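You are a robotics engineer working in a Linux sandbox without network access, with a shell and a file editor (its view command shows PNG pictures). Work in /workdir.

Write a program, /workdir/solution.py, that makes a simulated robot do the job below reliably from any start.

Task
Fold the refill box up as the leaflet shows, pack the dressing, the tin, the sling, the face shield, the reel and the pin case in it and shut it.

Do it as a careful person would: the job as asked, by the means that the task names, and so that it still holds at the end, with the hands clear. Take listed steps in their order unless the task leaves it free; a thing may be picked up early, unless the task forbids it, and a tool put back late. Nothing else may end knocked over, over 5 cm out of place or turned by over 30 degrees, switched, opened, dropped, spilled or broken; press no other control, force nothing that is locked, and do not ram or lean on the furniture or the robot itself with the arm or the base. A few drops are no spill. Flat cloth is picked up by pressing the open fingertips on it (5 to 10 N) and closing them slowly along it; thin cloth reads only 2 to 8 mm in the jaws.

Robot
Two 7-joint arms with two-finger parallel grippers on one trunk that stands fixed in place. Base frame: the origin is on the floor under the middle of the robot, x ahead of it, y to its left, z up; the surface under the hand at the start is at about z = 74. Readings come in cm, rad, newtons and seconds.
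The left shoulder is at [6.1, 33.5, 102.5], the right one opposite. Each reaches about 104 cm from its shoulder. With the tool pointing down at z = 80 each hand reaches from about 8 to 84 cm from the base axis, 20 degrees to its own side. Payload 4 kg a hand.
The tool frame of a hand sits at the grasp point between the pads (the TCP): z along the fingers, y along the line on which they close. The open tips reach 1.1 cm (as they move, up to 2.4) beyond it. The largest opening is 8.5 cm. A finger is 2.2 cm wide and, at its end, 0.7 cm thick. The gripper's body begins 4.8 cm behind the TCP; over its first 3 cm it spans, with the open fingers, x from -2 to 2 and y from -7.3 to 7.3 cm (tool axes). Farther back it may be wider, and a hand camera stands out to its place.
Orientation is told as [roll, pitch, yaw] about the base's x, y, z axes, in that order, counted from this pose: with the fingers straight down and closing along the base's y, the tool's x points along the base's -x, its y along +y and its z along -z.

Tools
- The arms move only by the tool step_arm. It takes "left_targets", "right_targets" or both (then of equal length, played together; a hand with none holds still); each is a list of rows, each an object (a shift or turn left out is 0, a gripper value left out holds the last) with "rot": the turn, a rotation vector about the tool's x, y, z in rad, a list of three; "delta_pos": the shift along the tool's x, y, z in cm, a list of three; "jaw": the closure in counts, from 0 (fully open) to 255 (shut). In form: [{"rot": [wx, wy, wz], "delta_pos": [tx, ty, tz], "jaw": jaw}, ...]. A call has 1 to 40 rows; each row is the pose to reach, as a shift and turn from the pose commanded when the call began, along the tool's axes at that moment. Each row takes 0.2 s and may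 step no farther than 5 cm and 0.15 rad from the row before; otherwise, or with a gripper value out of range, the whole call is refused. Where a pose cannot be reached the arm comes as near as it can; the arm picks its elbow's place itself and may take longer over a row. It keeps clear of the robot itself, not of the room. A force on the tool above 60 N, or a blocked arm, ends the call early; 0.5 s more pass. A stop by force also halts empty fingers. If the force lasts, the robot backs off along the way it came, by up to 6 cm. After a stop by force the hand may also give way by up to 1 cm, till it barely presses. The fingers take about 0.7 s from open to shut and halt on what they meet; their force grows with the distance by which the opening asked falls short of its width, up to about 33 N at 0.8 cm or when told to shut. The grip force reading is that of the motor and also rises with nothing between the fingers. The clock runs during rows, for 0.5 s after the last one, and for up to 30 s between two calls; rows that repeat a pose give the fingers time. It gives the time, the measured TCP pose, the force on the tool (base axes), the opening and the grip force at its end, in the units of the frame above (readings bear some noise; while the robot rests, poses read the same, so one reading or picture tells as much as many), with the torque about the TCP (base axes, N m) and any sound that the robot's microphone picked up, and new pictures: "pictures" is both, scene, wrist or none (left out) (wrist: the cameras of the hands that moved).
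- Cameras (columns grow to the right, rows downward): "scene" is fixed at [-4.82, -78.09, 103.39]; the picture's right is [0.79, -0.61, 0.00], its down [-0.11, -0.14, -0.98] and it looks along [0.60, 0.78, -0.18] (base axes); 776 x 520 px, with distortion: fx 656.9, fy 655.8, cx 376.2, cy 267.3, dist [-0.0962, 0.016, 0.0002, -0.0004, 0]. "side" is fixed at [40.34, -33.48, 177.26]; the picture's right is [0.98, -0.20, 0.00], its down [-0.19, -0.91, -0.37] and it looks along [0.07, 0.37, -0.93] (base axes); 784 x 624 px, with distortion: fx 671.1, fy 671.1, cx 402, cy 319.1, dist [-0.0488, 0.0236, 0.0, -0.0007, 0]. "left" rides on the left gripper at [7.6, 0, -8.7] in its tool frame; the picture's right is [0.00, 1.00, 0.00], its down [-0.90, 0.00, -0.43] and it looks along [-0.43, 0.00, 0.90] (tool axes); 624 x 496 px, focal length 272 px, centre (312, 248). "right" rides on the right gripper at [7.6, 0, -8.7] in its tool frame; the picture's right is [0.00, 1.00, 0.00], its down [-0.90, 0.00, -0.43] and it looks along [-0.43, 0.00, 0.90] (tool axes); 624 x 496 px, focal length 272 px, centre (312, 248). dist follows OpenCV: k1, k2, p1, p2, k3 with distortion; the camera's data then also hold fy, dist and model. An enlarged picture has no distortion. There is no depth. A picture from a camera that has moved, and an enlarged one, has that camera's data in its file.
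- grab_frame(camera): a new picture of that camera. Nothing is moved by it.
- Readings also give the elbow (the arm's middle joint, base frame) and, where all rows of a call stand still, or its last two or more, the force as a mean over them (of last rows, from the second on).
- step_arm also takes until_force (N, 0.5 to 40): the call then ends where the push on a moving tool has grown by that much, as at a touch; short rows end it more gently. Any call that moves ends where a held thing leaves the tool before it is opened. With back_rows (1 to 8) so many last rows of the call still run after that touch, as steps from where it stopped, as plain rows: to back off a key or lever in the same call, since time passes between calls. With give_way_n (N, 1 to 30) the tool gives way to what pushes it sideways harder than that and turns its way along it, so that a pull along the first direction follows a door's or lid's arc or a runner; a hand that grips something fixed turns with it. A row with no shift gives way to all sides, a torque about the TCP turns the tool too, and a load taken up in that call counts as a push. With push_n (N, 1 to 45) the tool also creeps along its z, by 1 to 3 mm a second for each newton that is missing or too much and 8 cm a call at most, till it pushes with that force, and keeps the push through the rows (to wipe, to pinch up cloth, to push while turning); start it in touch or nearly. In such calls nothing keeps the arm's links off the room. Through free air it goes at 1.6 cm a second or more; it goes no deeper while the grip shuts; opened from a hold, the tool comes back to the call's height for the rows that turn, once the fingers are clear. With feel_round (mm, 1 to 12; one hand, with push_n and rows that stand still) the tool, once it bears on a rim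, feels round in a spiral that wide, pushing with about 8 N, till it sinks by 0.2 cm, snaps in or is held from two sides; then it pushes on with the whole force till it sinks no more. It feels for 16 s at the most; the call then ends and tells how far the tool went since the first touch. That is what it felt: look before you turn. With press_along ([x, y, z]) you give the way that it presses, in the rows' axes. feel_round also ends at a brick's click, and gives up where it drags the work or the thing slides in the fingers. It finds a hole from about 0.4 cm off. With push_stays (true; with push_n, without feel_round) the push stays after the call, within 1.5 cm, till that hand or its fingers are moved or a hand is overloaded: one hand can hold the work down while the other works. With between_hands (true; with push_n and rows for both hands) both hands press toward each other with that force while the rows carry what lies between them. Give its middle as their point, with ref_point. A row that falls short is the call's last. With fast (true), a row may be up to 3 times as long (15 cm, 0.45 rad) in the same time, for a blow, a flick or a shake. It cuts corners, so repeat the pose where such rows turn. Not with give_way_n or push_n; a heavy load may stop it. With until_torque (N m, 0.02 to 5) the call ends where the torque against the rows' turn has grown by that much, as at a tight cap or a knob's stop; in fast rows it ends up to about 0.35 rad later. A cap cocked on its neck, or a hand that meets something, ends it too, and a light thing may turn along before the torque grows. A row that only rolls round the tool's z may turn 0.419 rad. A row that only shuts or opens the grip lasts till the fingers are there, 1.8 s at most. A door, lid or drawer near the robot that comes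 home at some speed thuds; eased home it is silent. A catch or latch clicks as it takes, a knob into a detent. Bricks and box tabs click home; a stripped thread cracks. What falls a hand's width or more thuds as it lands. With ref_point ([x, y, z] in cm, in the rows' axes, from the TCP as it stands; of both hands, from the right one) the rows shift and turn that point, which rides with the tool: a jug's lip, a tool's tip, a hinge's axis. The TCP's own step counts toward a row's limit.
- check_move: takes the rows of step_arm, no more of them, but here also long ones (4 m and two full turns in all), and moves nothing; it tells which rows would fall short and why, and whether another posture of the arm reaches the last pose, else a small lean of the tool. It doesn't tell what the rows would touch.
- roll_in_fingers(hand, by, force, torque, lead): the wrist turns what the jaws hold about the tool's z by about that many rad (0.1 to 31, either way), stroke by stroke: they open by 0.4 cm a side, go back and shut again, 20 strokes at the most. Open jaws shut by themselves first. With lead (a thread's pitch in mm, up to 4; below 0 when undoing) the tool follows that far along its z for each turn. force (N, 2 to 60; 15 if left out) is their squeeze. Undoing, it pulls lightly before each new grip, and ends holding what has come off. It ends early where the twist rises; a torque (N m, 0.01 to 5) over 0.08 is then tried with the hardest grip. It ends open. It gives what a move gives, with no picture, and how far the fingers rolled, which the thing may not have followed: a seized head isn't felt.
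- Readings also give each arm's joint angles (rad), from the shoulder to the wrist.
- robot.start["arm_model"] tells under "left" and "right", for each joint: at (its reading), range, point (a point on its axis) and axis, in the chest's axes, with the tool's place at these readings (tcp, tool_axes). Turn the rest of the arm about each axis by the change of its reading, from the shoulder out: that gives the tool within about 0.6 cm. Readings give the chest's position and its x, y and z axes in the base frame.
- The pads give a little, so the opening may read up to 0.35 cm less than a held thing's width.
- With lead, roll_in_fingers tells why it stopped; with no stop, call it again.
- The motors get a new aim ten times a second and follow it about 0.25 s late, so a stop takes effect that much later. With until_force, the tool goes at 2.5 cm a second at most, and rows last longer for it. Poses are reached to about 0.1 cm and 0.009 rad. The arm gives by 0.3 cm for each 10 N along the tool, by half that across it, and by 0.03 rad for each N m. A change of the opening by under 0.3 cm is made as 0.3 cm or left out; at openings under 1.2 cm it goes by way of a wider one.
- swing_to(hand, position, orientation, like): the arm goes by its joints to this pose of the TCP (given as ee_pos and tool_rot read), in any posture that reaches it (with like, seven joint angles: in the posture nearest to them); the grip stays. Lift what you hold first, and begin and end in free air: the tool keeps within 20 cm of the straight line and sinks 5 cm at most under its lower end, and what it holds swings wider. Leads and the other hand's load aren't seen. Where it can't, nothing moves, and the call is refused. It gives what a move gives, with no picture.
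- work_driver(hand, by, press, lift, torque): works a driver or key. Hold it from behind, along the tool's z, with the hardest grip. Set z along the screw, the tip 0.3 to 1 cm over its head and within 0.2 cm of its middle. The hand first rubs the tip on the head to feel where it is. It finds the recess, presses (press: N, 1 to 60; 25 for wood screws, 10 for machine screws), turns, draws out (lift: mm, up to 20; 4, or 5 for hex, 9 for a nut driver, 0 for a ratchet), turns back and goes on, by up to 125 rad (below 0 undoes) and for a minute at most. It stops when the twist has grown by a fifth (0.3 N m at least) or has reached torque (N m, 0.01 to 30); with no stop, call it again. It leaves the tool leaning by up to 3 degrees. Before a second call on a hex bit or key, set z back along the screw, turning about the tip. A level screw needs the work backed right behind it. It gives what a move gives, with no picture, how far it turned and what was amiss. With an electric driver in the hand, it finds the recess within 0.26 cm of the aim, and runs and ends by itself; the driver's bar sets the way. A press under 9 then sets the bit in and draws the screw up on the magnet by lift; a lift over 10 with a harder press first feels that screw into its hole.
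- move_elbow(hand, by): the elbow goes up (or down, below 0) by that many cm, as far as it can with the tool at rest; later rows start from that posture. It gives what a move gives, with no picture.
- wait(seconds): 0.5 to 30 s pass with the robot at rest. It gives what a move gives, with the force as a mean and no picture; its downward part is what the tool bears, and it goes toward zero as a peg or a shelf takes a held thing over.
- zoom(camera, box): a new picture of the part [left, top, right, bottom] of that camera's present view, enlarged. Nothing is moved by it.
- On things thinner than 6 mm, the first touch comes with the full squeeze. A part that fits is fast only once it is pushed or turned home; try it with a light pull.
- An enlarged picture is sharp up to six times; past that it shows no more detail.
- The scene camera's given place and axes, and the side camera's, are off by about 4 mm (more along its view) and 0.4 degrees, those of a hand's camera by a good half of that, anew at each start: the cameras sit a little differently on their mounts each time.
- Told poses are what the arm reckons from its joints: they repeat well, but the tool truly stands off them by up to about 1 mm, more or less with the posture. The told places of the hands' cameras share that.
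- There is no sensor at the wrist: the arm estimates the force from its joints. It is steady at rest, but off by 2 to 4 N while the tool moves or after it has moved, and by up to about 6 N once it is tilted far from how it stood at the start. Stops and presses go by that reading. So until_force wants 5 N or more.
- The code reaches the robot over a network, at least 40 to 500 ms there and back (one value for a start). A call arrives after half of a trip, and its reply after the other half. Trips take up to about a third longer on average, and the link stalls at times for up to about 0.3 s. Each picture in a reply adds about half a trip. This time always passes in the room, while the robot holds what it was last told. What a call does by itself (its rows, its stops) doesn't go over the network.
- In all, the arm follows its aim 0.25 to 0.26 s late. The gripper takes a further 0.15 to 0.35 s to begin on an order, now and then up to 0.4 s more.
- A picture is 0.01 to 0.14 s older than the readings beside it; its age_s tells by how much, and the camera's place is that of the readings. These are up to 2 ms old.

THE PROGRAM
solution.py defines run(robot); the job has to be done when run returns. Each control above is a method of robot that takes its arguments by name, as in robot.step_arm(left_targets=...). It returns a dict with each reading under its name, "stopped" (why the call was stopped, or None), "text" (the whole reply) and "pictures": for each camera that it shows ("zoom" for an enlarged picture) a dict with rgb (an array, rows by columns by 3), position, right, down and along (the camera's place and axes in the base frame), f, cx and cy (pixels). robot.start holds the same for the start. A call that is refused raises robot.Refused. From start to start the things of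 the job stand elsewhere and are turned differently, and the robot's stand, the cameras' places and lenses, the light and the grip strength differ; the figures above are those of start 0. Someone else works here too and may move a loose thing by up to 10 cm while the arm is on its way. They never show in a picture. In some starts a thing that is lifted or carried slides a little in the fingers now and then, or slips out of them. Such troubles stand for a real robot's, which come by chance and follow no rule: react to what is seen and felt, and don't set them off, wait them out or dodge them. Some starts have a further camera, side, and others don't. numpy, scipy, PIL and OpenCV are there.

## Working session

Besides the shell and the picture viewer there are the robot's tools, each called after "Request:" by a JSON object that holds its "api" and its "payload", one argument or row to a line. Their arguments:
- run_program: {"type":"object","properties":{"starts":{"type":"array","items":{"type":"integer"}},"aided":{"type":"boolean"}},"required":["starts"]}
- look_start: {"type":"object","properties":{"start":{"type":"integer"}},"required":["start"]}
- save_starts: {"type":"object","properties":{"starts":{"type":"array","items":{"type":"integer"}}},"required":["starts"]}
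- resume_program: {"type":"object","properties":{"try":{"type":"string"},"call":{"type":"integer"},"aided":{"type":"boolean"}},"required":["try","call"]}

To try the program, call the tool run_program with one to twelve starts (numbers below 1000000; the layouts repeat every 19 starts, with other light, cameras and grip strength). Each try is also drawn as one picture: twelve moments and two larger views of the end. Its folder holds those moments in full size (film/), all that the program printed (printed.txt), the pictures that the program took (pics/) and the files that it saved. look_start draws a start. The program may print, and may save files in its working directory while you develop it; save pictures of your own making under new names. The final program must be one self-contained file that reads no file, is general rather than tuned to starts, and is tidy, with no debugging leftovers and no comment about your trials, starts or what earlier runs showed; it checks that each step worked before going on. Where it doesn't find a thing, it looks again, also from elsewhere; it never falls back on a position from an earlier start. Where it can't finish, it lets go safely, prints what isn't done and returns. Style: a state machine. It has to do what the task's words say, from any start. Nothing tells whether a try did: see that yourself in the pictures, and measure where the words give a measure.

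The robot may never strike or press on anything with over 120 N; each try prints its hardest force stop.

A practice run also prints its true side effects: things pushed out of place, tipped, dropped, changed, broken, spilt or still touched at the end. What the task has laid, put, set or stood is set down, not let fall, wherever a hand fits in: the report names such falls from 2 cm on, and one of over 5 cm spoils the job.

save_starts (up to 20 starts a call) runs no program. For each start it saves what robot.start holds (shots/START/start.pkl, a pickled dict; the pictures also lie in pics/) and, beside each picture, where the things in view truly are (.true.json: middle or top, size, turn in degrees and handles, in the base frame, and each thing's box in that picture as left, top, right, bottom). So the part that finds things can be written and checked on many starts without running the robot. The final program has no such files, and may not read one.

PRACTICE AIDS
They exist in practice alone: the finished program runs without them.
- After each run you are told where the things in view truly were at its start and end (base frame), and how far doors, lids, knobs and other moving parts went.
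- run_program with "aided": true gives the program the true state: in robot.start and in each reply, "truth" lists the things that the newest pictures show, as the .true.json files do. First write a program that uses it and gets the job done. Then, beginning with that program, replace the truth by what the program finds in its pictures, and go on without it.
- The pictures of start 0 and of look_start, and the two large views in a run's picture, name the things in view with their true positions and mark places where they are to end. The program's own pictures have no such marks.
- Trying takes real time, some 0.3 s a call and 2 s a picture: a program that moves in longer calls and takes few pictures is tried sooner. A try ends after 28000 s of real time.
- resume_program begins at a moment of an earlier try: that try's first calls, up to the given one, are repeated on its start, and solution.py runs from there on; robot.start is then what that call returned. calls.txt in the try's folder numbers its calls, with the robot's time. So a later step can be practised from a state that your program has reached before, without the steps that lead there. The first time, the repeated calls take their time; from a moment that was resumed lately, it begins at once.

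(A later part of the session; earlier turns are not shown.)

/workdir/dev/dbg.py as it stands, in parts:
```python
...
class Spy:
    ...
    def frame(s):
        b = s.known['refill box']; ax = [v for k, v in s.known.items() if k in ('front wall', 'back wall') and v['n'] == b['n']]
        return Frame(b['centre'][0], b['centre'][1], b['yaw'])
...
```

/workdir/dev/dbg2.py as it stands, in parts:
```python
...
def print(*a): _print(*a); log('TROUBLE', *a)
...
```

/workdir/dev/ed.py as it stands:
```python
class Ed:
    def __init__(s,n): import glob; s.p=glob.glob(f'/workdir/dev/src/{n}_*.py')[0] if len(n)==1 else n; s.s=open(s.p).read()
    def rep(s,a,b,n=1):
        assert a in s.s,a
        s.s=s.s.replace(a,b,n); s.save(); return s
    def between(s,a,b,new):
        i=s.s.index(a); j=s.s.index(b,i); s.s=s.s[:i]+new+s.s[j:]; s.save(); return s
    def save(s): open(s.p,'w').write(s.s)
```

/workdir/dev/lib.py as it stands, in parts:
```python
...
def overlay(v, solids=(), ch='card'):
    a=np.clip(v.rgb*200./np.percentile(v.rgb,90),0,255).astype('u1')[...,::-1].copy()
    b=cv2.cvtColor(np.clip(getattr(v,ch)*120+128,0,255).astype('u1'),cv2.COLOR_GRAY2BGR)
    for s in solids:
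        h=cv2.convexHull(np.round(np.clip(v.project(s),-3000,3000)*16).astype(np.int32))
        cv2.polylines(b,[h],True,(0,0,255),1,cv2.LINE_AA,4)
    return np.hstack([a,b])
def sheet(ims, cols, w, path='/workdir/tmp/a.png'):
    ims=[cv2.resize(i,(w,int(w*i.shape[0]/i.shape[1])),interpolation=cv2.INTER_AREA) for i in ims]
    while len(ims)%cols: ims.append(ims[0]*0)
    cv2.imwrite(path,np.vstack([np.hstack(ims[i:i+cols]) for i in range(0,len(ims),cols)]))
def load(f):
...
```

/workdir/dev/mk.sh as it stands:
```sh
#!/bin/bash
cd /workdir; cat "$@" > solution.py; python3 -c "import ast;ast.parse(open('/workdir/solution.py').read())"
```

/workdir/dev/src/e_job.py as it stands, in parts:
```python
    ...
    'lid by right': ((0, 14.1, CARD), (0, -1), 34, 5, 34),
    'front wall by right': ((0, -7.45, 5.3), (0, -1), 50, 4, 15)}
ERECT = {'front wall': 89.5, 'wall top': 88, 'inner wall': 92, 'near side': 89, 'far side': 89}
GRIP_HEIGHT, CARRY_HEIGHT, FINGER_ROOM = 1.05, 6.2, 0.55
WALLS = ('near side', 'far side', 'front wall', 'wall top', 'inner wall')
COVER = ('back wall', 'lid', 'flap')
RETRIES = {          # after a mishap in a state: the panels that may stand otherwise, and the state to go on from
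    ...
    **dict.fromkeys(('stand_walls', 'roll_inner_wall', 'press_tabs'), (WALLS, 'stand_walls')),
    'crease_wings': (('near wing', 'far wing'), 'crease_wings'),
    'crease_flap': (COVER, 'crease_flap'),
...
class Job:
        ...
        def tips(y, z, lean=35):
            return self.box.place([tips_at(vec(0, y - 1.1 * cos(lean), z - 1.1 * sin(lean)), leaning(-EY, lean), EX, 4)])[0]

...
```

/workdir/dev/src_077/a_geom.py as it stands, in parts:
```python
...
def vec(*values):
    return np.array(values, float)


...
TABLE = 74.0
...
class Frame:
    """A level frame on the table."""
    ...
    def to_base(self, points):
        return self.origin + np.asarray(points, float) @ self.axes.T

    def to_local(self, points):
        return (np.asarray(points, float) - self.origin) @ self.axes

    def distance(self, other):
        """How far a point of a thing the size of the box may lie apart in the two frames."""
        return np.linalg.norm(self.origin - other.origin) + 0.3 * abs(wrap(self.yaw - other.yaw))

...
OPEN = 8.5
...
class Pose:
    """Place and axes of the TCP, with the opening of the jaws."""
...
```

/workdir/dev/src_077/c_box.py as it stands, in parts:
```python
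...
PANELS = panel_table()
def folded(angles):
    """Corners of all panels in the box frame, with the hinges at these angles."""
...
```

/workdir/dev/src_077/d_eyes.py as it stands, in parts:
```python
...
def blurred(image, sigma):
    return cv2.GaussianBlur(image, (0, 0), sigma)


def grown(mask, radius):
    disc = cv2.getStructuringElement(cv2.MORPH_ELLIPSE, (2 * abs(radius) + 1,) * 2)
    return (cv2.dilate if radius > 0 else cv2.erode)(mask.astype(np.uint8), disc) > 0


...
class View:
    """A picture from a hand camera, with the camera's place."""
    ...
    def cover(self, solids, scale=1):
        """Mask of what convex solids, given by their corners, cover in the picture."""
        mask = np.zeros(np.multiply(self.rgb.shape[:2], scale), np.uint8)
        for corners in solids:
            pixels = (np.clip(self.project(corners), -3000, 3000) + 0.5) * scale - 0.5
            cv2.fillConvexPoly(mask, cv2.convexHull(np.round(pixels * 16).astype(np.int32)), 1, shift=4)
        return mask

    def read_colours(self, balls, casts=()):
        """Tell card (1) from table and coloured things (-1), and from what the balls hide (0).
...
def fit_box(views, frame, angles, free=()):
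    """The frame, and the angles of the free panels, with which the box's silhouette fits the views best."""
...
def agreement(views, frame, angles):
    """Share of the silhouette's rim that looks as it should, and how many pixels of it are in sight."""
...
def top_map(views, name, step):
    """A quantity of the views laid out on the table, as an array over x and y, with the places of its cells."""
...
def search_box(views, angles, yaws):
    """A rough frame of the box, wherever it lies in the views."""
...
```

```bash
cd /workdir; cat dev/lib.py; cat dev/v.py; cat dev/y.sh; sed -n 1,69p dev/dbg2.py
```

```text
import glob
for f in sorted(glob.glob('/workdir/dev/src/[a-d]_*.py')): exec(compile(open(f).read(), f, 'exec'))
import pickle, json, sys
np.set_printoptions(precision=2, suppress=True, linewidth=200)
def truth0(k):
    d={}
    for f in sorted(glob.glob(f'/workdir/shots/{k}/pics/*.true.json')):
        for x in json.load(open(f))['things']: d[x['name']]=x
    return d
def overlay(v, solids=(), ch='card'):
    a=np.clip(v.rgb*200./np.percentile(v.rgb,90),0,255).astype('u1')[...,::-1].copy()
    b=cv2.cvtColor(np.clip(getattr(v,ch)*120+128,0,255).astype('u1'),cv2.COLOR_GRAY2BGR)
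    for s in solids:
        h=cv2.convexHull(np.round(np.clip(v.project(s),-3000,3000)*16).astype(np.int32))
        cv2.polylines(b,[h],True,(0,0,255),1,cv2.LINE_AA,4)
    return np.hstack([a,b])
def sheet(ims, cols, w, path='/workdir/tmp/a.png'):
    ims=[cv2.resize(i,(w,int(w*i.shape[0]/i.shape[1])),interpolation=cv2.INTER_AREA) for i in ims]
    while len(ims)%cols: ims.append(ims[0]*0)
    cv2.imwrite(path,np.vstack([np.hstack(ims[i:i+cols]) for i in range(0,len(ims),cols)]))
def load(f):
    d=pickle.load(open(f,'rb')); p=dict(d['picture']); p['rgb']=cv2.imdecode(p['rgb'],1)
    import os
    if 'casts' not in d:
        key=os.path.dirname(f),d['side']
        if key not in CASTS:
            CASTS[key]=[]
            for g in sorted(glob.glob(key[0]+'/v*.pkl')):
                e=pickle.load(open(g,'rb'))
                if e['side']==d['side'] and len(CASTS[key])<3: q=dict(e['picture']); q['rgb']=cv2.imdecode(q['rgb'],1); CASTS[key].append(View(q,e['error']).read_colours(e['balls']).cast)
        d['casts']=CASTS[key]
    return View(p,d['error']).read_colours(d['balls'],d['casts']),d
CASTS={}
def bright(v): return np.clip(v.rgb*200./np.percentile(v.rgb,90),0,255).astype('u1')[...,::-1].copy()
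exec(open('/workdir/dev/lib.py').read())
ims=[]
for f in sys.argv[1:]:
    v,d=load(f); b=Frame(*d['box']) if d['box'] else None
    a=overlay(v,[b.to_base(c) for c in folded(d['angles'])] if b else []); cv2.putText(a,f[5:],(3,14),0,.6,(0,0,255),1); ims.append(a)
sheet(ims,1 if len(ims)<3 else 2,1100 if len(ims)<3 else 800)
#!/bin/bash
cd /workdir; dev/mk.sh dev/src/[a-e]_*.py dev/model.py dev/dbg2.py "$@"


# ---- development only
import pickle, base64, traceback
np.set_printoptions(precision=2, suppress=True, linewidth=200)
_log = open('log.txt', 'w')
_print = print
def log(*a): _print(*a, file=_log, flush=True)
TRUE_NAME = lambda n: n.replace('near', 'left').replace('far', 'right').replace('flap', 'lid flap').replace('wing', 'lid wing')
def lowest(h):
    p = h.measured(h.opening); return p.tips()[2] - 1.1 * abs(p.R[2, 0]) - p.width / 2 * abs(p.R[2, 1]) - TABLE
class Spy:
    def __init__(s, robot, n=0):
        s.r = robot; s.start = robot.start; s.Refused = robot.Refused; s.n = n; s.truth = robot.start.get('truth'); s.last = dict(robot.start); s.known = {}; s.note(); s.cams = {}
        if 'arm_model' not in s.start: s.start = {**s.start, **MODEL}
    def note(s):
        for x in s.truth or []: s.known[x['name'].replace('refill box ', '')] = dict(x, n=s.n)
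    def __getattr__(s, name):
        def f(**kw):
            r = getattr(s.r, name)(**kw); s.n += 1; s.last.update(r); s.reply = r
            if r.get('truth'): s.truth = r['truth']; s.note()
            ex = [l for l in r['text'].split('\n') if not l.startswith(('time', 'left_', 'right_', 'chest', 'left joints', 'right joints')) and 'times; it has' not in l and 'force on the tool changed' not in l and l.strip() and name not in ('zoom', 'grab_frame')]
            if ex: log('      (%d %s)' % (s.n, name), ' / '.join(ex)[:200])
            return r
        return f
    def angles(s):
        if 'refill box' not in s.known: return ''
        ab = lambda k: ''.join(w[0] for w in k.split()).upper(); b = s.known['refill box']
        t = ' '.join(f"{ab(k)}={v['now']:.0f}" for k, v in sorted(s.known.items()) if 'now' in v and abs(v['now']) > .5 and v['n'] >= b['n'])
        return t + f" box={b['centre'][0]},{b['centre'][1]},{b['yaw']:.0f}" + (f",z{b['centre'][2]},t{b['tilt']}" if b['tilt'] else '')
    def show(s, tag, *hands):
        log(f"[{s.n}] {tag} t={s.last['time']:.0f}", *(f"|{h.side[0]} e={h.measured().p - h.pose.p} F={h.force} w={h.opening:.2f} g={h.readings[h.side + '_grasp_force']:.0f} z={lowest(h):.2f}" for h in hands), s.angles())
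    def snap(s, P, half=65, cam='scene'):
        if cam not in s.cams: s.cams[cam] = (s.r.start.get('pictures') or {}).get(cam) or s.grab_frame(camera=cam)['pictures'][cam]
        c = s.cams[cam]; d = P - np.array(c['position']); z = d @ c['along']; u = c['f'] * (d @ c['right']) / z + c['cx']; v = c['f'] * (d @ c['down']) / z + c['cy']
        H, Wd = c['rgb'].shape[:2]; hv = half * H / Wd; u = np.clip(u, half, Wd - half); v = np.clip(v, hv, H - hv)
        s.zoom(camera=cam, box=[int(u - half), int(v - hv), int(u + half), int(v + hv)])
VERBOSE = True; SNAP = None
_follow = Hand.follow
def follow(self, poses, *a, **k):
    try: return _follow(self, poses, *a, **k)
    finally:
        if SNAP and VERBOSE and SNAP[0](self): self.robot.snap(Debug.job.box.to_base(SNAP[1]), SNAP[2])
        if VERBOSE: self.robot.show('  ' + '/'.join(f.name for f in traceback.extract_stack()[-3:-1]), self)
Hand.follow = follow
_agree = agreement
def agreement(*a):
    r = _agree(*a); Debug.agreed = r
    if r[0] < .88 or r[1] < 200: log('     weak fit %.2f %d' % r, vec(a[1].x, a[1].y, a[1].yaw))
    return r
def plain(x):
    if isinstance(x, Hand): return ('#hand', x.side)
    if isinstance(x, (Frame, Pose, Table)): return ('#' + type(x).__name__, plain(x.__dict__))
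    if isinstance(x, dict): return {k: plain(v) for k, v in x.items()}
    if isinstance(x, (list, tuple)): return type(x)(plain(v) for v in x)
    return x
def unplain(x, job):
    if isinstance(x, tuple) and x and isinstance(x[0], str) and x[0].startswith('#'):
        if x[0] == '#hand': return getattr(job, x[1])
        o = object.__new__(globals()[x[0][1:]]); o.__dict__.update(unplain(x[1], job)); return o
    if isinstance(x, dict): return {k: unplain(v, job) for k, v in x.items()}
    if isinstance(x, (list, tuple)): return type(x)(unplain(v, job) for v in x)
    return x
class Debug(Job):
    def picture(self, hand):
        v = super().picture(hand); S = self.robot; p = dict(S.reply['pictures'][hand.side]); p['rgb'] = cv2.imencode('.png', p['rgb'])[1]
        pickle.dump(dict(picture=p, side=hand.side, casts=self.casts[hand.side][:-1], error=np.median(self.camera_errors[hand.side] or [np.zeros(4)], axis=0), balls=(lambda c, r: (np.vstack([c, hand.pose.tips()]), np.r_[r, 3.2]) if self.carried else (c, r))(*hand.other.balls()), pose=plain(hand.measured()), opening=hand.opening,
                         box=self.box and (self.box.x, self.box.y, self.box.yaw), angles=dict(self.angles), known=S.known, by=[f.name for f in traceback.extract_stack()[-4:-1]]), open('v%03d.pkl' % S.n, 'wb'))
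        return v
```

```bash
cd /workdir; ls runs/081_start200/pics | grep png | tr '\n' ' '; echo; ls runs/081_start197/pics | grep png | tr '\n' ' '; cat runs/081_start200/pics/395_right.json; cat > dev/p.py <<'EOF'
# p.py <run dir> <cols> <width> <pic numbers...>
exec(open('/workdir/dev/lib.py').read())
ims=[]
for n in sys.argv[4:]:
    f=glob.glob(f'{sys.argv[1]}/pics/{int(n):03d}_*.png')[0]; a=cv2.imread(f); a=np.clip(a*200./np.percentile(a,90),0,255).astype('u1')
    cv2.putText(a,f.split('/')[-1],(3,20),0,.8,(0,0,255),2); ims.append(a)
sheet(ims,int(sys.argv[2]),int(sys.argv[3]))
EOF
```

```text
000_left.png 000_right.png 000_scene.png 000_side.png 003_left.png 007_left.png 011_left.png 012_right.png 022_left.png 023_right.png 027_right.png 033_left.png 044_left.png 046_left.png 057_left.png 059_left.png 070_left.png 076_left.png 083_right.png 093_right.png 095_right.png 102_right.png 110_right.png 113_right.png 120_right.png 122_right.png 133_right.png 139_right.png 144_left.png 159_right.png 191_right.png 194_left.png 195_right.png 203_left.png 204_right.png 207_right.png 213_left.png 222_left.png 224_left.png 233_left.png 235_left.png 244_left.png 251_right.png 256_left.png 262_left.png 265_right.png 267_right.png 280_left.png 282_left.png 284_left.png 288_right.png 290_right.png 298_right.png 305_right.png 307_right.png 315_right.png 322_right.png 324_right.png 332_right.png 339_right.png 341_right.png 349_right.png 356_right.png 358_right.png 366_right.png 373_left.png 375_left.png 377_left.png 380_right.png 382_right.png 384_right.png 386_right.png 395_right.png 402_left.png 404_left.png 406_left.png 409_left.png 411_left.png 413_left.png 415_left.png 417_left.png 419_left.png 422_left.png 424_left.png 426_left.png 428_left.png 430_left.png 432_left.png 435_left.png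 437_left.png 439_left.png 441_left.png 443_left.png 445_left.png 448_left.png 450_left.png 452_left.png 
000_left.png 000_right.png 000_scene.png 000_side.png 003_left.png 007_left.png 011_left.png 012_right.png 022_left.png 023_right.png 027_left.png 028_right.png 037_left.png 039_right.png 043_right.png 049_left.png 060_left.png 062_left.png 073_left.png 075_left.png 085_left.png 092_left.png 098_right.png 107_right.png 110_right.png 117_right.png 124_right.png 126_right.png 133_right.png 136_right.png 146_right.png 152_right.png 158_left.png 172_right.png 205_right.png 208_left.png 209_right.png 217_left.png 218_right.png 221_right.png 227_left.png 236_left.png 238_left.png 248_left.png 250_left.png 259_left.png 266_right.png 271_left.png 277_left.png 280_right.png 282_right.png 291_right.png 297_right.png 299_right.png 308_right.png 314_right.png 316_right.png 325_right.png 331_right.png 333_right.png 342_right.png 348_right.png 350_right.png 359_right.png 365_left.png 367_left.png 369_left.png 373_right.png 375_right.png 383_right.png 389_left.png 392_left.png 394_left.png 397_right.png 399_right.png 407_right.png 414_left.png 416_left.png 418_left.png 421_right.png 430_right.png 436_right.png 438_right.png 446_right.png 453_left.png 455_left.png 457_left.png 460_right.png 462_right.png 471_right.png 477_left.png 479_left.png 481_left.png 485_right.png 487_right.png 495_right.png 502_left.png 504_left.png 506_left.png 509_left.png 511_left.png 513_left.png 515_left.png 517_left.png 519_left.png 521_left.png 523_left.png 526_left.png 528_left.png 530_left.png 532_left.png 534_left.png 536_left.png 538_left.png 541_left.png 543_left.png 545_left.png 547_left.png 549_left.png 551_left.png {"position": [64.01, 10.55, 92.15], "right": [0.0083, -1.0, 0.0012], "down": [-0.9031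, -0.007, 0.4294], "along": [-0.4294, -0.0046, -0.9031], "f": 271.6, "cx": 312.0, "cy": 248.0, "age_s": 0.022}
```

```bash
cd /workdir; python3 dev/p.py runs/081_start200 3 520 358 366 373 375 386 395 402 404 406
```

```text
(no output)
```

View /workdir/tmp/a.png

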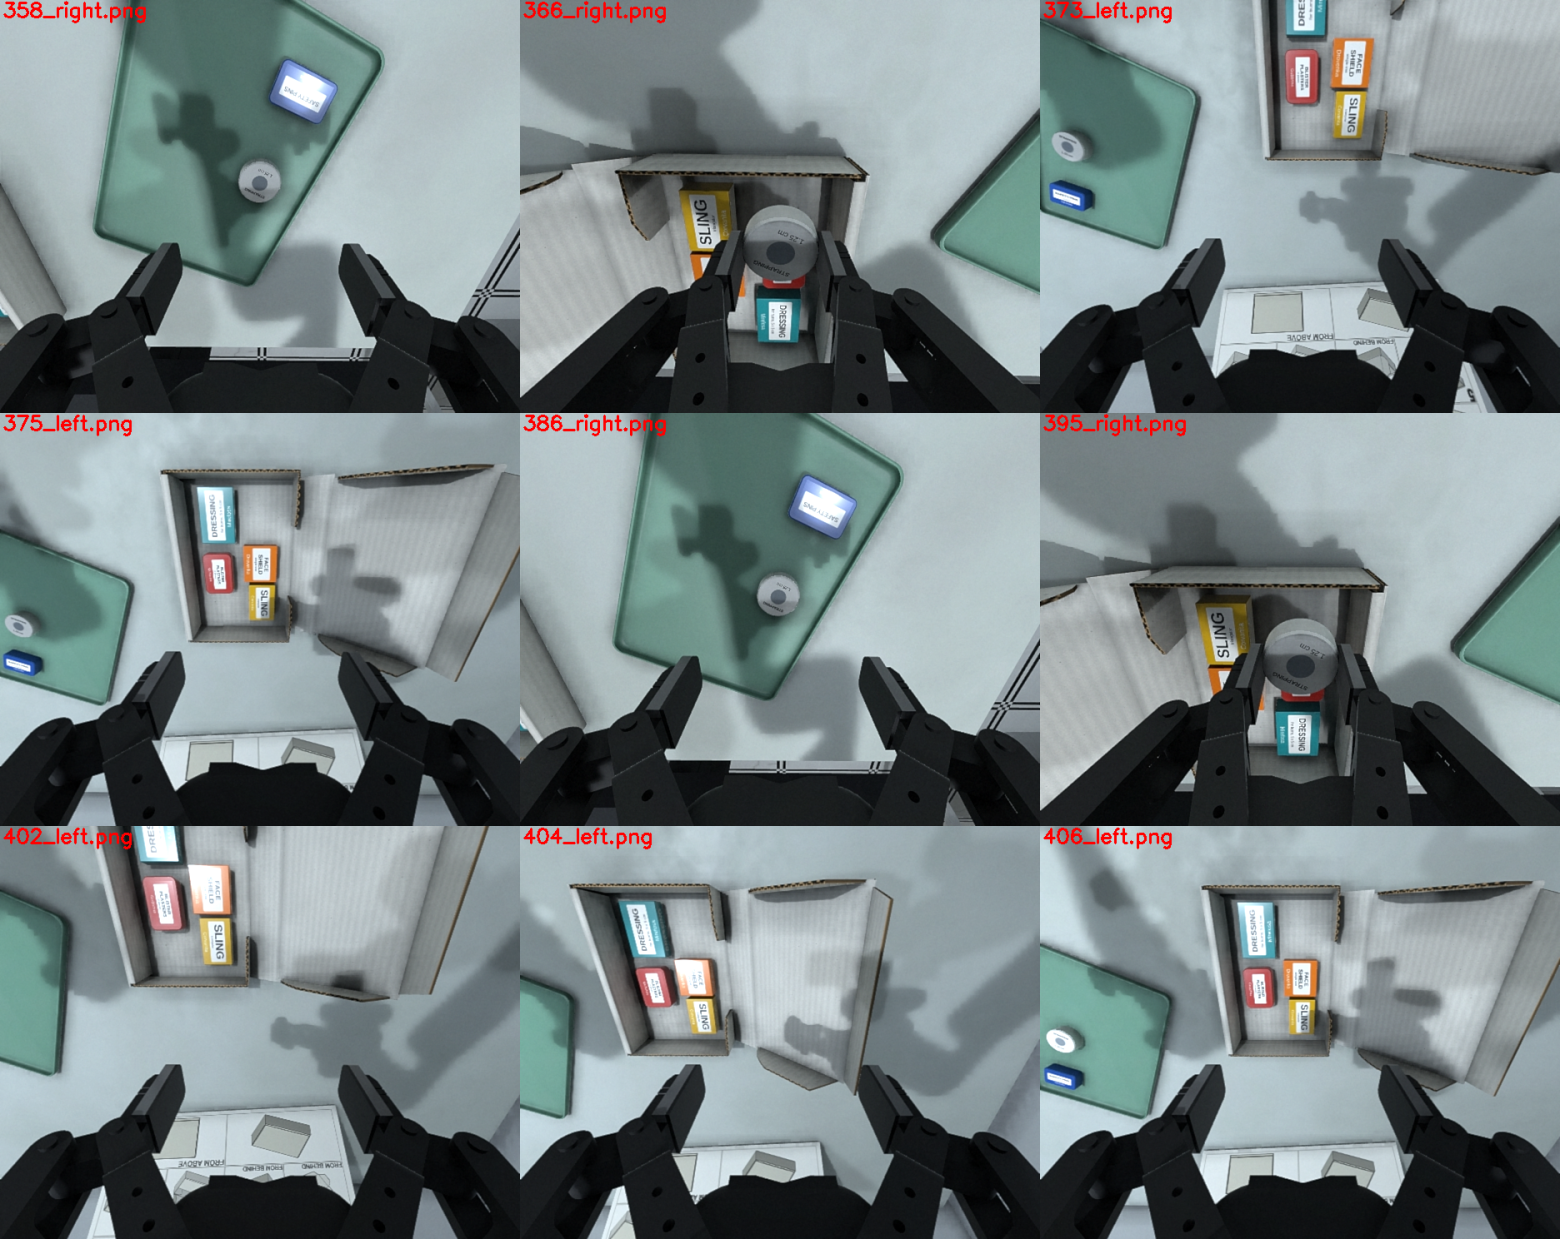

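```bash
cd /workdir; cat >> dev/lib.py <<'EOF'
def rawpic(f):
    j=json.load(open(f[:-4]+'.json')); p={k:np.array(v,float) if isinstance(v,list) else v for k,v in j.items()}; p['rgb']=cv2.imread(f)[...,::-1].copy(); return p
def campose(p,width=OPEN):
    C=np.column_stack([p['right'],p['down'],p['along']]); T=np.array([[0,1,0],[-0.9031,0,-0.4294],[-0.4294,0,0.9031]]).T
    R=Rotation.from_matrix(C@T.T).as_matrix(); return Pose(p['position']-R@vec(7.6,0,-8.7),R,width)
NOBALLS=(np.array([[0,0,500.]]),np.array([1.]))
def replay(d,upto=9999):
    """views of a clean run, with the cast history as the program had it"""
    casts={'left':[],'right':[]}; out={}
    for f in sorted(glob.glob(d+'/pics/*_left.png')+glob.glob(d+'/pics/*_right.png')):
        n=int(f.split('/')[-1][:3]); s=f.split('_')[-1][:-4]
        if n==0 or n>upto: continue
        v=View(rawpic(f)).read_colours(NOBALLS,casts[s]); casts[s].append(v.cast); v.side=s; v.file=f; out[n]=v
    return out
EOF
cat > tmp/o1.py <<'EOF'
exec(open('/workdir/dev/lib.py').read())
V=replay('runs/081_start200',411)
print([(n,round(v.cast,3)) for n,v in V.items() if v.side=='left']); print([(n,round(v.cast,3)) for n,v in V.items() if v.side=='right'])
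A=dict.fromkeys(PANELS,0); A.update({'front wall': 89.5, 'wall top': 88, 'inner wall': 92, 'near side': 89, 'far side': 89,'back wall':36.5,'flap':51,'near wing':93.5,'far wing':93.5}); A.update({n:88 for n in PANELS if n.endswith('ear')})
T=Frame(49.2,13.3,0); ims=[]
for n in (332,349,366,395,402,404):
    v=V[n]
    if n<400:
        p=rawpic(v.file); q=campose(p,4.2); v=View(p).read_colours((np.array([q.tips()]),np.array([3.2])),[w.cast for m,w in V.items() if m<n and w.side=='right'])
    fr,a=fit_box([v],T,A); print(n,np.round(agreement([v],T,A),2),vec(fr.x,fr.y,fr.yaw),np.round(agreement([v],fr,a),2))
    ims.append(overlay(v,[T.to_base(c) for c in folded(A)]))
sheet(ims,2,800)
vs=[V[n] for n in (402,404,406)]; print(agreement(vs,T,A))
EOF
python3 tmp/o1.py
```

```text
[(3, np.float64(-0.093)), (7, np.float64(-0.093)), (11, np.float64(-0.095)), (22, np.float64(-0.095)), (33, np.float64(-0.093)), (44, np.float64(-0.093)), (46, np.float64(-0.095)), (57, np.float64(-0.095)), (59, np.float64(-0.093)), (70, np.float64(-0.093)), (76, np.float64(-0.093)), (144, np.float64(-0.093)), (194, np.float64(-0.095)), (203, np.float64(-0.095)), (213, np.float64(-0.093)), (222, np.float64(-0.093)), (224, np.float64(-0.095)), (233, np.float64(-0.093)), (235, np.float64(-0.093)), (244, np.float64(-0.093)), (256, np.float64(-0.093)), (262, np.float64(-0.093)), (280, np.float64(-0.093)), (282, np.float64(-0.093)), (284, np.float64(-0.093)), (373, np.float64(-0.093)), (375, np.float64(-0.093)), (377, np.float64(-0.093)), (402, np.float64(-0.093)), (404, np.float64(-0.093)), (406, np.float64(-0.093)), (409, np.float64(-0.093)), (411, np.float64(-0.093))]
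[(12, np.float64(-0.079)), (23, np.float64(-0.079)), (27, np.float64(-0.079)), (83, np.float64(-0.079)), (93, np.float64(-0.079)), (95, np.float64(-0.079)), (102, np.float64(-0.079)), (110, np.float64(-0.079)), (113, np.float64(-0.077)), (120, np.float64(-0.079)), (122, np.float64(-0.077)), (133, np.float64(-0.079)), (139, np.float64(-0.079)), (159, np.float64(-0.079)), (191, np.float64(-0.079)), (195, np.float64(-0.077)), (204, np.float64(-0.077)), (207, np.float64(-0.079)), (251, np.float64(-0.077)), (265, np.float64(-0.083)), (267, np.float64(-0.077)), (288, np.float64(-0.077)), (290, np.float64(-0.077)), (298, np.float64(-0.079)), (305, np.float64(-0.079)), (307, np.float64(-0.081)), (315, np.float64(-0.077)), (322, np.float64(-0.077)), (324, np.float64(-0.083)), (332, np.float64(-0.075)), (339, np.float64(-0.075)), (341, np.float64(-0.081)), (349, np.float64(-0.081)), (356, np.float64(-0.077)), (358, np.float64(-0.083)), (366, np.float64(-0.075)), (380, np.float64(-0.079)), (382, np.float64(-0.077)), (384, np.float64(-0.077)), (386, np.float64(-0.083)), (395, np.float64(-0.075))]
332 [  0.68 671.17] [48.8  12.9  -0.38] [  0.82 647.83]
349 [   0.82 1052.33] [49.33 12.85  0.38] [   0.97 1071.5 ]
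366 [  0.71 432.  ] [48.78 13.28 -1.38] [  0.68 428.5 ]
395 [  0.73 411.5 ] [48.8  13.3  -1.38] [  0.66 414.5 ]
402 [  0.88 817.  ] [49.15 13.    0.12] [  0.94 812.67]
404 [   0.9  1159.33] [49.05 12.93  0.12] [   0.92 1176.5 ]
(np.float64(0.9178836094158674), np.float64(3058.6666666666665))
```

View /workdir/tmp/a.png

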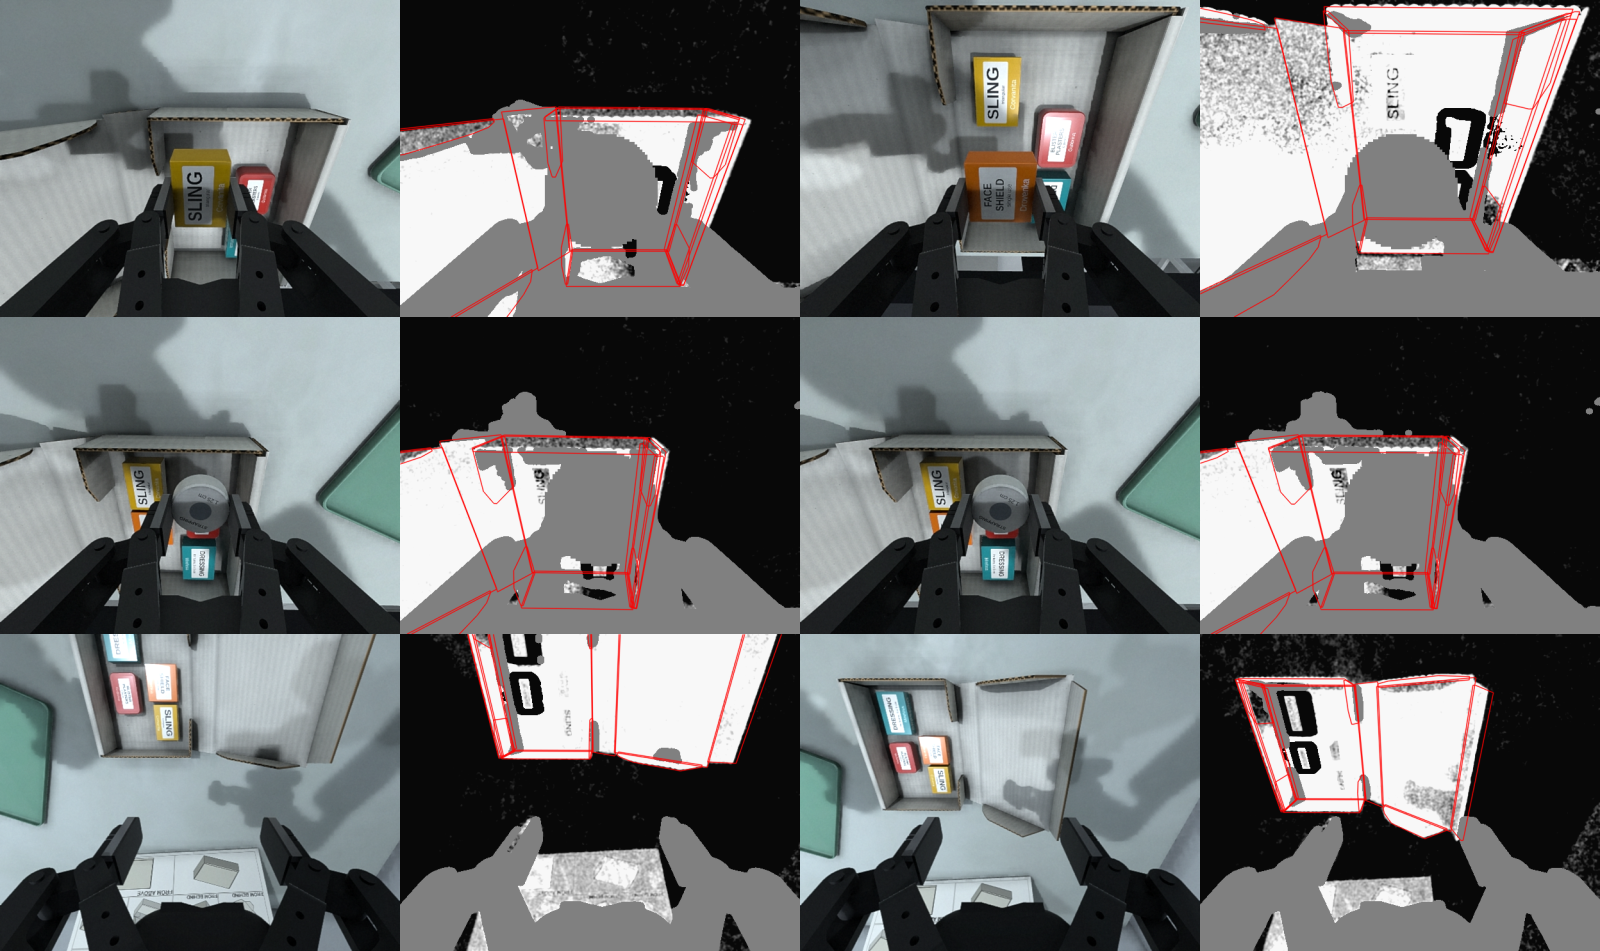

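```bash
cd /workdir; cat >> dev/lib.py <<'EOF'
def OPENBOX():
    A=dict.fromkeys(PANELS,0); A.update({'front wall': 89.5, 'wall top': 88, 'inner wall': 92, 'near side': 89, 'far side': 89,'back wall':36.5,'flap':51,'near wing':93.5,'far wing':93.5}); A.update({n:88 for n in PANELS if n.endswith('ear')}); return A
F=lambda fr: vec(fr.x,fr.y,fr.yaw)
EOF
cat > tmp/o2.py <<'EOF'
exec(open('/workdir/dev/lib.py').read())
V=replay('runs/081_start200',420); A=OPENBOX(); T=Frame(49.2,13.0,0)
for n in (366,395):
    p=rawpic(V[n].file); q=campose(p,4.2); v=View(p).read_colours((np.array([q.tips()]),np.array([3.2])),[w.cast for m,w in V.items() if m<n and w.side=='right'])
    for yaws in (range(-30,31,3),range(-180,180,5)):
        r=search_box([v],A,yaws); fr,a=fit_box([v],r,A); print(n,F(r),F(fr),np.round(agreement([v],fr,a),2))
for ns in ((373,375,377),(402,404,406),(409,411,413),(415,417,419)):
    vs=[V[n] for n in ns]; print(ns,[v.position for v in vs],np.round(agreement(vs,T,A),2))
    for yaws in (range(-30,31,3),range(-180,180,5)):
        r=search_box(vs,A,yaws); fr,a=fit_box(vs,r,A,('back wall','lid')); print('  ',F(r),F(fr),a['back wall'],a['lid'],np.round(agreement(vs,fr,a),2))
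    fr,a=fit_box(vs,T,A,('back wall','lid')); print('   local',F(fr),a['back wall'],a['lid'],np.round(agreement(vs,fr,a),2))
EOF
python3 tmp/o2.py
```

```text
366 [47.7 24.2 18. ] [48.5  23.93 17.75] [  0.88 216.5 ]
366 [48.4 24.2 20. ] [48.5  23.93 17.75] [  0.88 216.5 ]
395 [49.8 11.6  6. ] [49.05 13.1  -0.12] [  0.7  417.83]
395 [48.4 24.2 20. ] [48.5  23.98 17.69] [  0.9 217. ]
(373, 375, 377) [array([ 52.74,  10.27, 107.66]), array([ 42.23,  16.37, 107.63]), array([ 42.22,   4.2 , 107.63])] [   0.94 2305.5 ]
   [49.1 12.3  0. ] [49.08 13.33  0.  ] 34.5 4.0 [   0.99 2319.  ]
   [49.1 12.3  0. ] [49.08 13.33  0.  ] 34.5 4.0 [   0.99 2319.  ]
   local [49.08 13.33  0.  ] 34.5 4.0 [   0.99 2319.  ]
(402, 404, 406) [array([ 52.57,  22.33, 107.63]), array([ 42.04,  28.36, 107.63]), array([ 42.  ,  16.34, 107.69])] [   0.93 3075.17]
   [49.1 21.4  0. ] [49.05 20.5  -0.12] -0.5 75.0 [   0.67 2742.83]
   [49.1 21.4  0. ] [49.05 20.5  -0.12] -0.5 75.0 [   0.67 2742.83]
   local [49.05 13.23 -0.12] 36.5 3.0 [   0.99 3116.33]
(409, 411, 413) [array([ 51.08,  26.71, 107.64]), array([ 39.1 ,  24.66, 107.69]), array([ 46.9 ,  15.32, 107.67])] [   0.92 2726.  ]
   [49.1 21.4  0. ] [49.13 20.75 -1.62] 0.0 75.0 [   0.69 2426.  ]
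   [49.1 21.4  0. ] [49.13 20.75 -1.62] 0.0 75.0 [   0.69 2426.  ]
   local [49.02 13.35  0.19] 36.5 4.0 [   0.99 2623.17]
(415, 417, 419) [array([ 46.85,  29.32, 107.72]), array([ 39.  ,  20.03, 107.76]), array([ 50.95,  17.87, 107.7 ])] [   0.92 2827.83]
   [49.8 21.4  0. ] [49.   20.55 -1.  ] -0.5 75.0 [   0.72 2492.  ]
   [49.8 21.4  0. ] [49.   20.55 -1.  ] -0.5 75.0 [   0.72 2492.  ]
   local [49.05 13.28  0.19] 36.5 3.0 [   0.99 2783.5 ]
```

```bash
cd /workdir; nproc; cat > tmp/o3.py <<'EOF'
exec(open('/workdir/dev/lib.py').read())
import multiprocessing as mp
def agree2(views, frame, angles):
    solids, right, total = [frame.to_base(corners) for corners in folded(angles)], 0, 0
    for view in views:
        mask, skip = view.cover(solids), round(90 / max(view.position[2] - TABLE, 15)); card=blurred(view.card,2)*(view.card!=0)
        for sign in (1, -1):
            ring = grown(mask, -sign * skip) ^ grown(mask, -sign * (skip + 3))
            right += np.sum(np.maximum(sign * card[ring],0)); total += np.abs(card[ring]).sum()
    return right / max(total, 1), total / 6
def one(f):
    cv2.setNumThreads(1)
    v,d=load(f)
    by='/'.join(d['by'])
    if not d['box'] or not ('look' in by or by.endswith('put') or 'check_con' in by) or 'expect' in by: return None
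    b=Frame(*d['box']); fr,a=fit_box([v],b,d['angles']); t=d['known'].get('refill box')
    return f,by,agreement([v],fr,a),agree2([v],fr,a),fr.to_local(v.position),b.distance(fr),(F(fr)-vec(*t['centre'][:2],t['yaw'])) if t else vec(0,0,0)
fs=[f for f in sorted(glob.glob('runs/07[0-3]_*/v*.pkl'))]
print(len(fs))
with mp.Pool(6) as p: R=[r for r in p.map(one,fs) if r]
pickle.dump(R,open('tmp/R.pkl','wb'))
by=collections.defaultdict(list)
for r in R: by[r[1]].append(r)
for k,rs in by.items():
    a=np.array([r[2] for r in rs]); b=np.array([r[3] for r in rs]); print(k,len(rs),'old',np.percentile(a[:,0],[0,5,50]),a[:,1].min().round(),'new',np.percentile(b[:,0],[0,5,50]),b[:,1].min().round())
for r in sorted(R,key=lambda r:r[2][0])[:14]: print(r[0][5:],r[1][-18:],np.round(r[2],2),np.round(r[3],2),r[4].round(),round(r[5],1),r[6].round(1))
EOF
time python3 tmp/o3.py
```

```text
2
1188
step/put/look 89 old [0.84 0.91 0.99] 442.0 new [0.95 0.98 1.  ] 303.0
drive/step/put 89 old [0.9  0.95 1.  ] 594.0 new [0.97 0.99 1.  ] 495.0
crease_ears/hold/look 34 old [0.95 0.98 1.  ] 1099.0 new [0.97 0.99 1.  ] 986.0
raise_panel/lift/look 144 old [0.95 0.98 1.  ] 735.0 new [0.96 0.99 1.  ] 610.0
crease_inner_wall/lift/look 26 old [0.95 0.95 0.97] 956.0 new [0.97 0.98 0.99] 799.0
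raise_front_wall/lift/look 16 old [0.95 0.96 0.99] 864.0 new [0.98 0.98 1.  ] 700.0
stand_walls/hold/look 16 old [0.89 0.94 1.  ] 1116.0 new [0.96 0.97 1.  ] 791.0
step/stand_walls/look 16 old [0.97 0.98 1.  ] 720.0 new [0.98 0.99 1.  ] 600.0
crease_wings/hold/look 16 old [0.97 0.97 0.98] 672.0 new [0.99 0.99 1.  ] 553.0
raise_back_wall/hold/look 14 old [0.97 0.97 0.98] 1005.0 new [0.99 0.99 1.  ] 900.0
step/raise_back_wall/look 14 old [0.99 0.99 0.99] 786.0 new [1. 1. 1.] 664.0
drive/step/check_contents 14 old [0.93 0.95 1.  ] 710.0 new [0.97 0.98 1.  ] 570.0
step/check_contents/search 22 old [0.98 0.98 1.  ] 572.0 new [1. 1. 1.] 479.0
tip_lid/hold/look 14 old [0.94 0.95 0.98] 876.0 new [0.98 0.99 1.  ] 756.0
step/check_lid/look 14 old [0.62 0.8  0.99] 847.0 new [0.61 0.85 1.  ] 693.0
crease_inner_wall/hold/look 9 old [0.99 0.99 1.  ] 1441.0 new [1. 1. 1.] 1251.0
raise_front_wall/hold/look 3 old [0.98 0.98 0.99] 1424.0 new [1. 1. 1.] 1210.0
071_start5/v359.pkl tep/check_lid/look [  0.62 847.  ] [  0.61 788.64] [ -7. -14.  28.] 12.4 [ 1.7 19.6 17.6]
071_start9/v247.pkl step/put/look [  0.84 537.67] [  0.96 370.03] [-14.  -2.  18.] 0.8 [ 0.3 -0.3  0.6]
071_start9/v327.pkl step/put/look [  0.85 677.17] [  0.95 452.2 ] [-14.   3.  18.] 0.5 [ 0.3 -0.4  0.7]
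072_start12/v289.pkl step/put/look [  0.89 658.17] [  0.98 442.93] [14.  3. 18.] 0.2 [-0.1  0.   0. ]
072_start6/v144.pkl nd_walls/hold/look [   0.89 1145.67] [  0.96 791.15] [-2. -0. 23.] 0.3 [-0.1  0.2 -0.4]
072_start10/v270.pkl step/put/look [  0.89 680.83] [  0.99 479.14] [14.  3. 18.] 0.2 [-0.1 -0.1 -0.2]
072_start10/v308.pkl drive/step/put [  0.9  702.67] [  0.97 505.47] [15. -3. 24.] 0.2 [0.1 0.  0.6]
072_start8/v257.pkl step/put/look [  0.9  517.83] [  0.99 360.75] [-14.  -3.  18.] 0.7 [0.3 0.  0.2]
071_start9/v367.pkl tep/check_lid/look [  0.91 944.33] [  0.97 692.82] [-5. -4. 28.] 0.5 [ 0.1 -0.4 -0.2]
073_start15/v349.pkl step/put/look [  0.91 690.67] [  0.99 499.56] [-14.   3.  18.] 0.1 [ 0.2 -0.   0.5]
072_start12/v321.pkl step/put/look [  0.91 441.83] [  0.99 303.06] [15. -3. 18.] 0.1 [-0.1  0.1  0.1]
072_start8/v337.pkl step/put/look [  0.91 649.5 ] [  0.98 481.  ] [-14.   3.  18.] 0.1 [ 0.1 -0.  -0.5]
071_start9/v335.pkl tep/check_contents [  0.93 746.  ] [  0.97 569.62] [-9. -4. 28.] 0.8 [ 0.1 -0.4 -0.4]
073_start15/v263.pkl step/put/look [  0.93 520.  ] [  0.99 389.94] [-14.  -3.  19.] 0.2 [ 0.2 -0.  -0.5]
real	1m4.980s
user	1m58.517s
sys	0m9.038s
```

```bash
cd /workdir; cat > tmp/ed2.py <<'EOF'
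exec(open('/workdir/dev/ed.py').read()); e=Ed('d')
e.between("def agreement(", "def top_map(", '''def agreement(views, frame, angles):
    """Share of the silhouette's rim that looks as it should, and how many pixels of it show clearly."""
    solids, right, seen = [frame.to_base(corners) for corners in folded(angles)], 0, 0
    for view in views:
        mask, skip = view.cover(solids), round(90 / max(view.position[2] - TABLE, 15))
        card = blurred(view.card, 2) * (view.card != 0)
        for sign in (1, -1):
            ring = card[grown(mask, -sign * skip) ^ grown(mask, -sign * (skip + 3))]
            right += np.maximum(sign * ring, 0).sum()
            seen += np.abs(ring).sum()
    return right / max(seen, 1), seen / 6


''')
EOF
python3 tmp/ed2.py
cat > tmp/o2.py <<'EOF'
exec(open('/workdir/dev/lib.py').read())
def cov(vs,fr,a): return round(sum(float((v.card*v.cover([fr.to_base(c) for c in folded(a)])).sum()) for v in vs))
def show(t,vs,fr,a): print('  ',t,F(fr).round(1),[round(a[n]) for n in ('back wall','lid','flap')],np.round(agreement(vs,fr,a),2),cov(vs,fr,a))
A=OPENBOX()
for d,T,ns,trip in (('runs/081_start200',Frame(49.2,13.2,0),(332,366,395),(402,404,406)),('runs/081_start197',Frame(49.2,12.5,0),(325,359,383,407,446,495),(509,511,513))):
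    V=replay(d,515)
    for n in ns:
        p=rawpic(V[n].file); q=campose(p,4.2); v=View(p).read_colours((np.array([q.tips()]),np.array([3.2])),[w.cast for m,w in V.items() if m<n and w.side=='right'])
        print(n,T.to_local(v.position).round()); show('local',[v],*fit_box([v],T,A))
        for yaws in (range(-30,31,3),range(-180,180,5)):
            show('wide',[v],*fit_box([v],search_box([v],A,yaws),A))
    vs=[V[n] for n in trip]; print(trip); free=('back wall','lid')
    show('local',vs,*fit_box(vs,T,A,free)); r=search_box(vs,A,range(-180,180,5)); show('wide',vs,*fit_box(vs,r,A,free)); r=fit_box(vs,r,A)[0]; show('wide2',vs,*fit_box(vs,r,A,free))
V=[load(f'runs/080_start10/v{n}.pkl') for n in (351,353,355)]; vs=[v for v,_ in V]; d=V[0][1]; b=Frame(*d['box']); free=('back wall','lid','flap'); print('lid')
for g in (d['angles'],A):
  for dy in (0,-3,3,6):
    r=Frame(b.x,b.y+dy,b.yaw); show(dy,vs,*fit_box(vs,r,g,free)); show(' 2',vs,*fit_box(vs,fit_box(vs,r,g)[0],g,free))
EOF
time python3 tmp/o2.py
```

```text
332 [14.  3. 18.]
   local [48.8 12.9 -0.4] [36, 0, 51] [  0.97 429.45] 49952
   wide [48.8 12.9 -0.4] [36, 0, 51] [  0.97 429.45] 49952
   wide [48.8 12.9 -0.4] [36, 0, 51] [  0.97 429.45] 49952
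366 [15. -3. 18.]
   local [48.8 13.3 -1.2] [36, 0, 51] [  0.87 261.04] 37811
   wide [48.5 23.9 17.8] [36, 0, 51] [  0.96 155.68] 37622
   wide [48.5 23.9 17.8] [36, 0, 51] [  0.96 155.68] 37622
395 [15. -3. 18.]
   local [49.  13.2 -0.5] [36, 0, 51] [  0.88 276.14] 37532
   wide [49.1 13.1 -0.1] [36, 0, 51] [  0.88 286.34] 37517
   wide [48.5 24.  17.7] [36, 0, 51] [  0.96 155.35] 37122
(402, 404, 406)
   local [49.1 13.3  0. ] [34, 6, 51] [   1.   2712.97] 183538
   wide [49.1 20.5 -0.1] [0, 75, 51] [   0.69 2276.43] 161848
   wide2 [49.1 13.2  0.1] [38, 0, 51] [   1.   2601.43] 182323
325 [14.  3. 18.]
   local [48.9 12.1  0.4] [36, 0, 51] [  0.95 375.99] 52846
   wide [48.9 12.1  0.6] [36, 0, 51] [  0.95 373.95] 52840
   wide [  48.1   34.5 -171.3] [36, 0, 51] [  0.62 487.37] 40010
359 [15. -3. 18.]
   local [49.1 12.4 -1.1] [36, 0, 51] [  0.88 275.18] 38833
   wide [49.  22.1 13.2] [36, 0, 51] [  0.95 138.22] 37419
   wide [49.  22.1 13.2] [36, 0, 51] [  0.95 138.22] 37419
383 [15. -3. 18.]
   local [49.1 12.4 -0.9] [36, 0, 51] [  0.87 285.48] 38123
   wide [49.  22.2 12.2] [36, 0, 51] [  0.95 138.21] 36773
   wide [49.  22.2 12.2] [36, 0, 51] [  0.95 138.21] 36773
407 [15. -3. 18.]
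   local [49.  12.4 -1.4] [36, 0, 51] [  0.88 264.23] 38521
   wide [49.  22.1 12.4] [36, 0, 51] [  0.95 136.36] 37186
   wide [49.  22.1 12.4] [36, 0, 51] [  0.95 136.36] 37186
446 [15. -3. 18.]
   local [49.1 12.4 -1.1] [36, 0, 51] [  0.87 284.7 ] 37504
   wide [49.1 12.4 -1.1] [36, 0, 51] [  0.87 284.7 ] 37504
   wide [49.  22.1 13.1] [36, 0, 51] [  0.95 134.21] 36429
495 [15. -3. 18.]
   local [49.2 12.3 -0.6] [36, 0, 51] [  0.83 307.88] 37273
   wide [49.3 12.2  0.1] [36, 0, 51] [  0.87 323.54] 37241
   wide [49.  22.3 13.1] [36, 0, 51] [  0.95 136.84] 36302
(509, 511, 513)
   local [49.2 12.5 -0.2] [34, -2, 51] [   0.99 2279.02] 100894
   wide [61.6 26.6 89.2] [0, 45, 51] [   0.68 1989.64] 70852
   wide2 [62.5 27.2 90.8] [36, 0, 51] [   0.65 1947.32] 68867
lid
   0 [49.1 11.2 -0.4] [43, 30, 52] [   0.98 2183.89] 117212
    2 [49.1 11.2 -0.4] [43, 30, 52] [   0.98 2183.89] 117212
   -3 [49.1 11.4 -0.4] [45, 31, 45] [   0.99 2116.43] 117097
    2 [49.1 11.2 -0.4] [43, 30, 52] [   0.98 2183.89] 117212
   3 [49.1 13.8  0. ] [43, 45, 31] [   0.85 1656.98] 108024
    2 [49.1 11.2 -0.4] [43, 30, 52] [   0.98 2183.89] 117212
   6 [49.  17.4  0.5] [90, 0, 46] [   0.79 1603.97] 105647
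    2 [49.1 11.2 -0.4] [43, 30, 52] [   0.98 2183.89] 117212
   0 [49.1 11.3 -0.5] [45, 30, 46] [   0.99 2153.93] 117282
    2 [49.1 11.2 -0.1] [30, 45, 45] [   0.98 2104.47] 116219
   -3 [49.1 11.2 -0.4] [48, 22, 58] [   0.97 2154.61] 116455
    2 [49.1 11.2 -0.1] [30, 45, 45] [   0.98 2104.47] 116219
   3 [49.1 14.3  0. ] [45, 45, 29] [   0.8  1745.18] 106423
    2 [49.1 11.2 -0.1] [30, 45, 45] [   0.98 2104.47] 116219
   6 [49.  17.4  0.5] [90, 0, 46] [   0.79 1603.97] 105647
    2 [48.9 18.3  1.9] [45, 60, 15] [   0.77 1592.13] 103646
real	0m51.863s
user	0m47.862s
sys	0m3.034s
```

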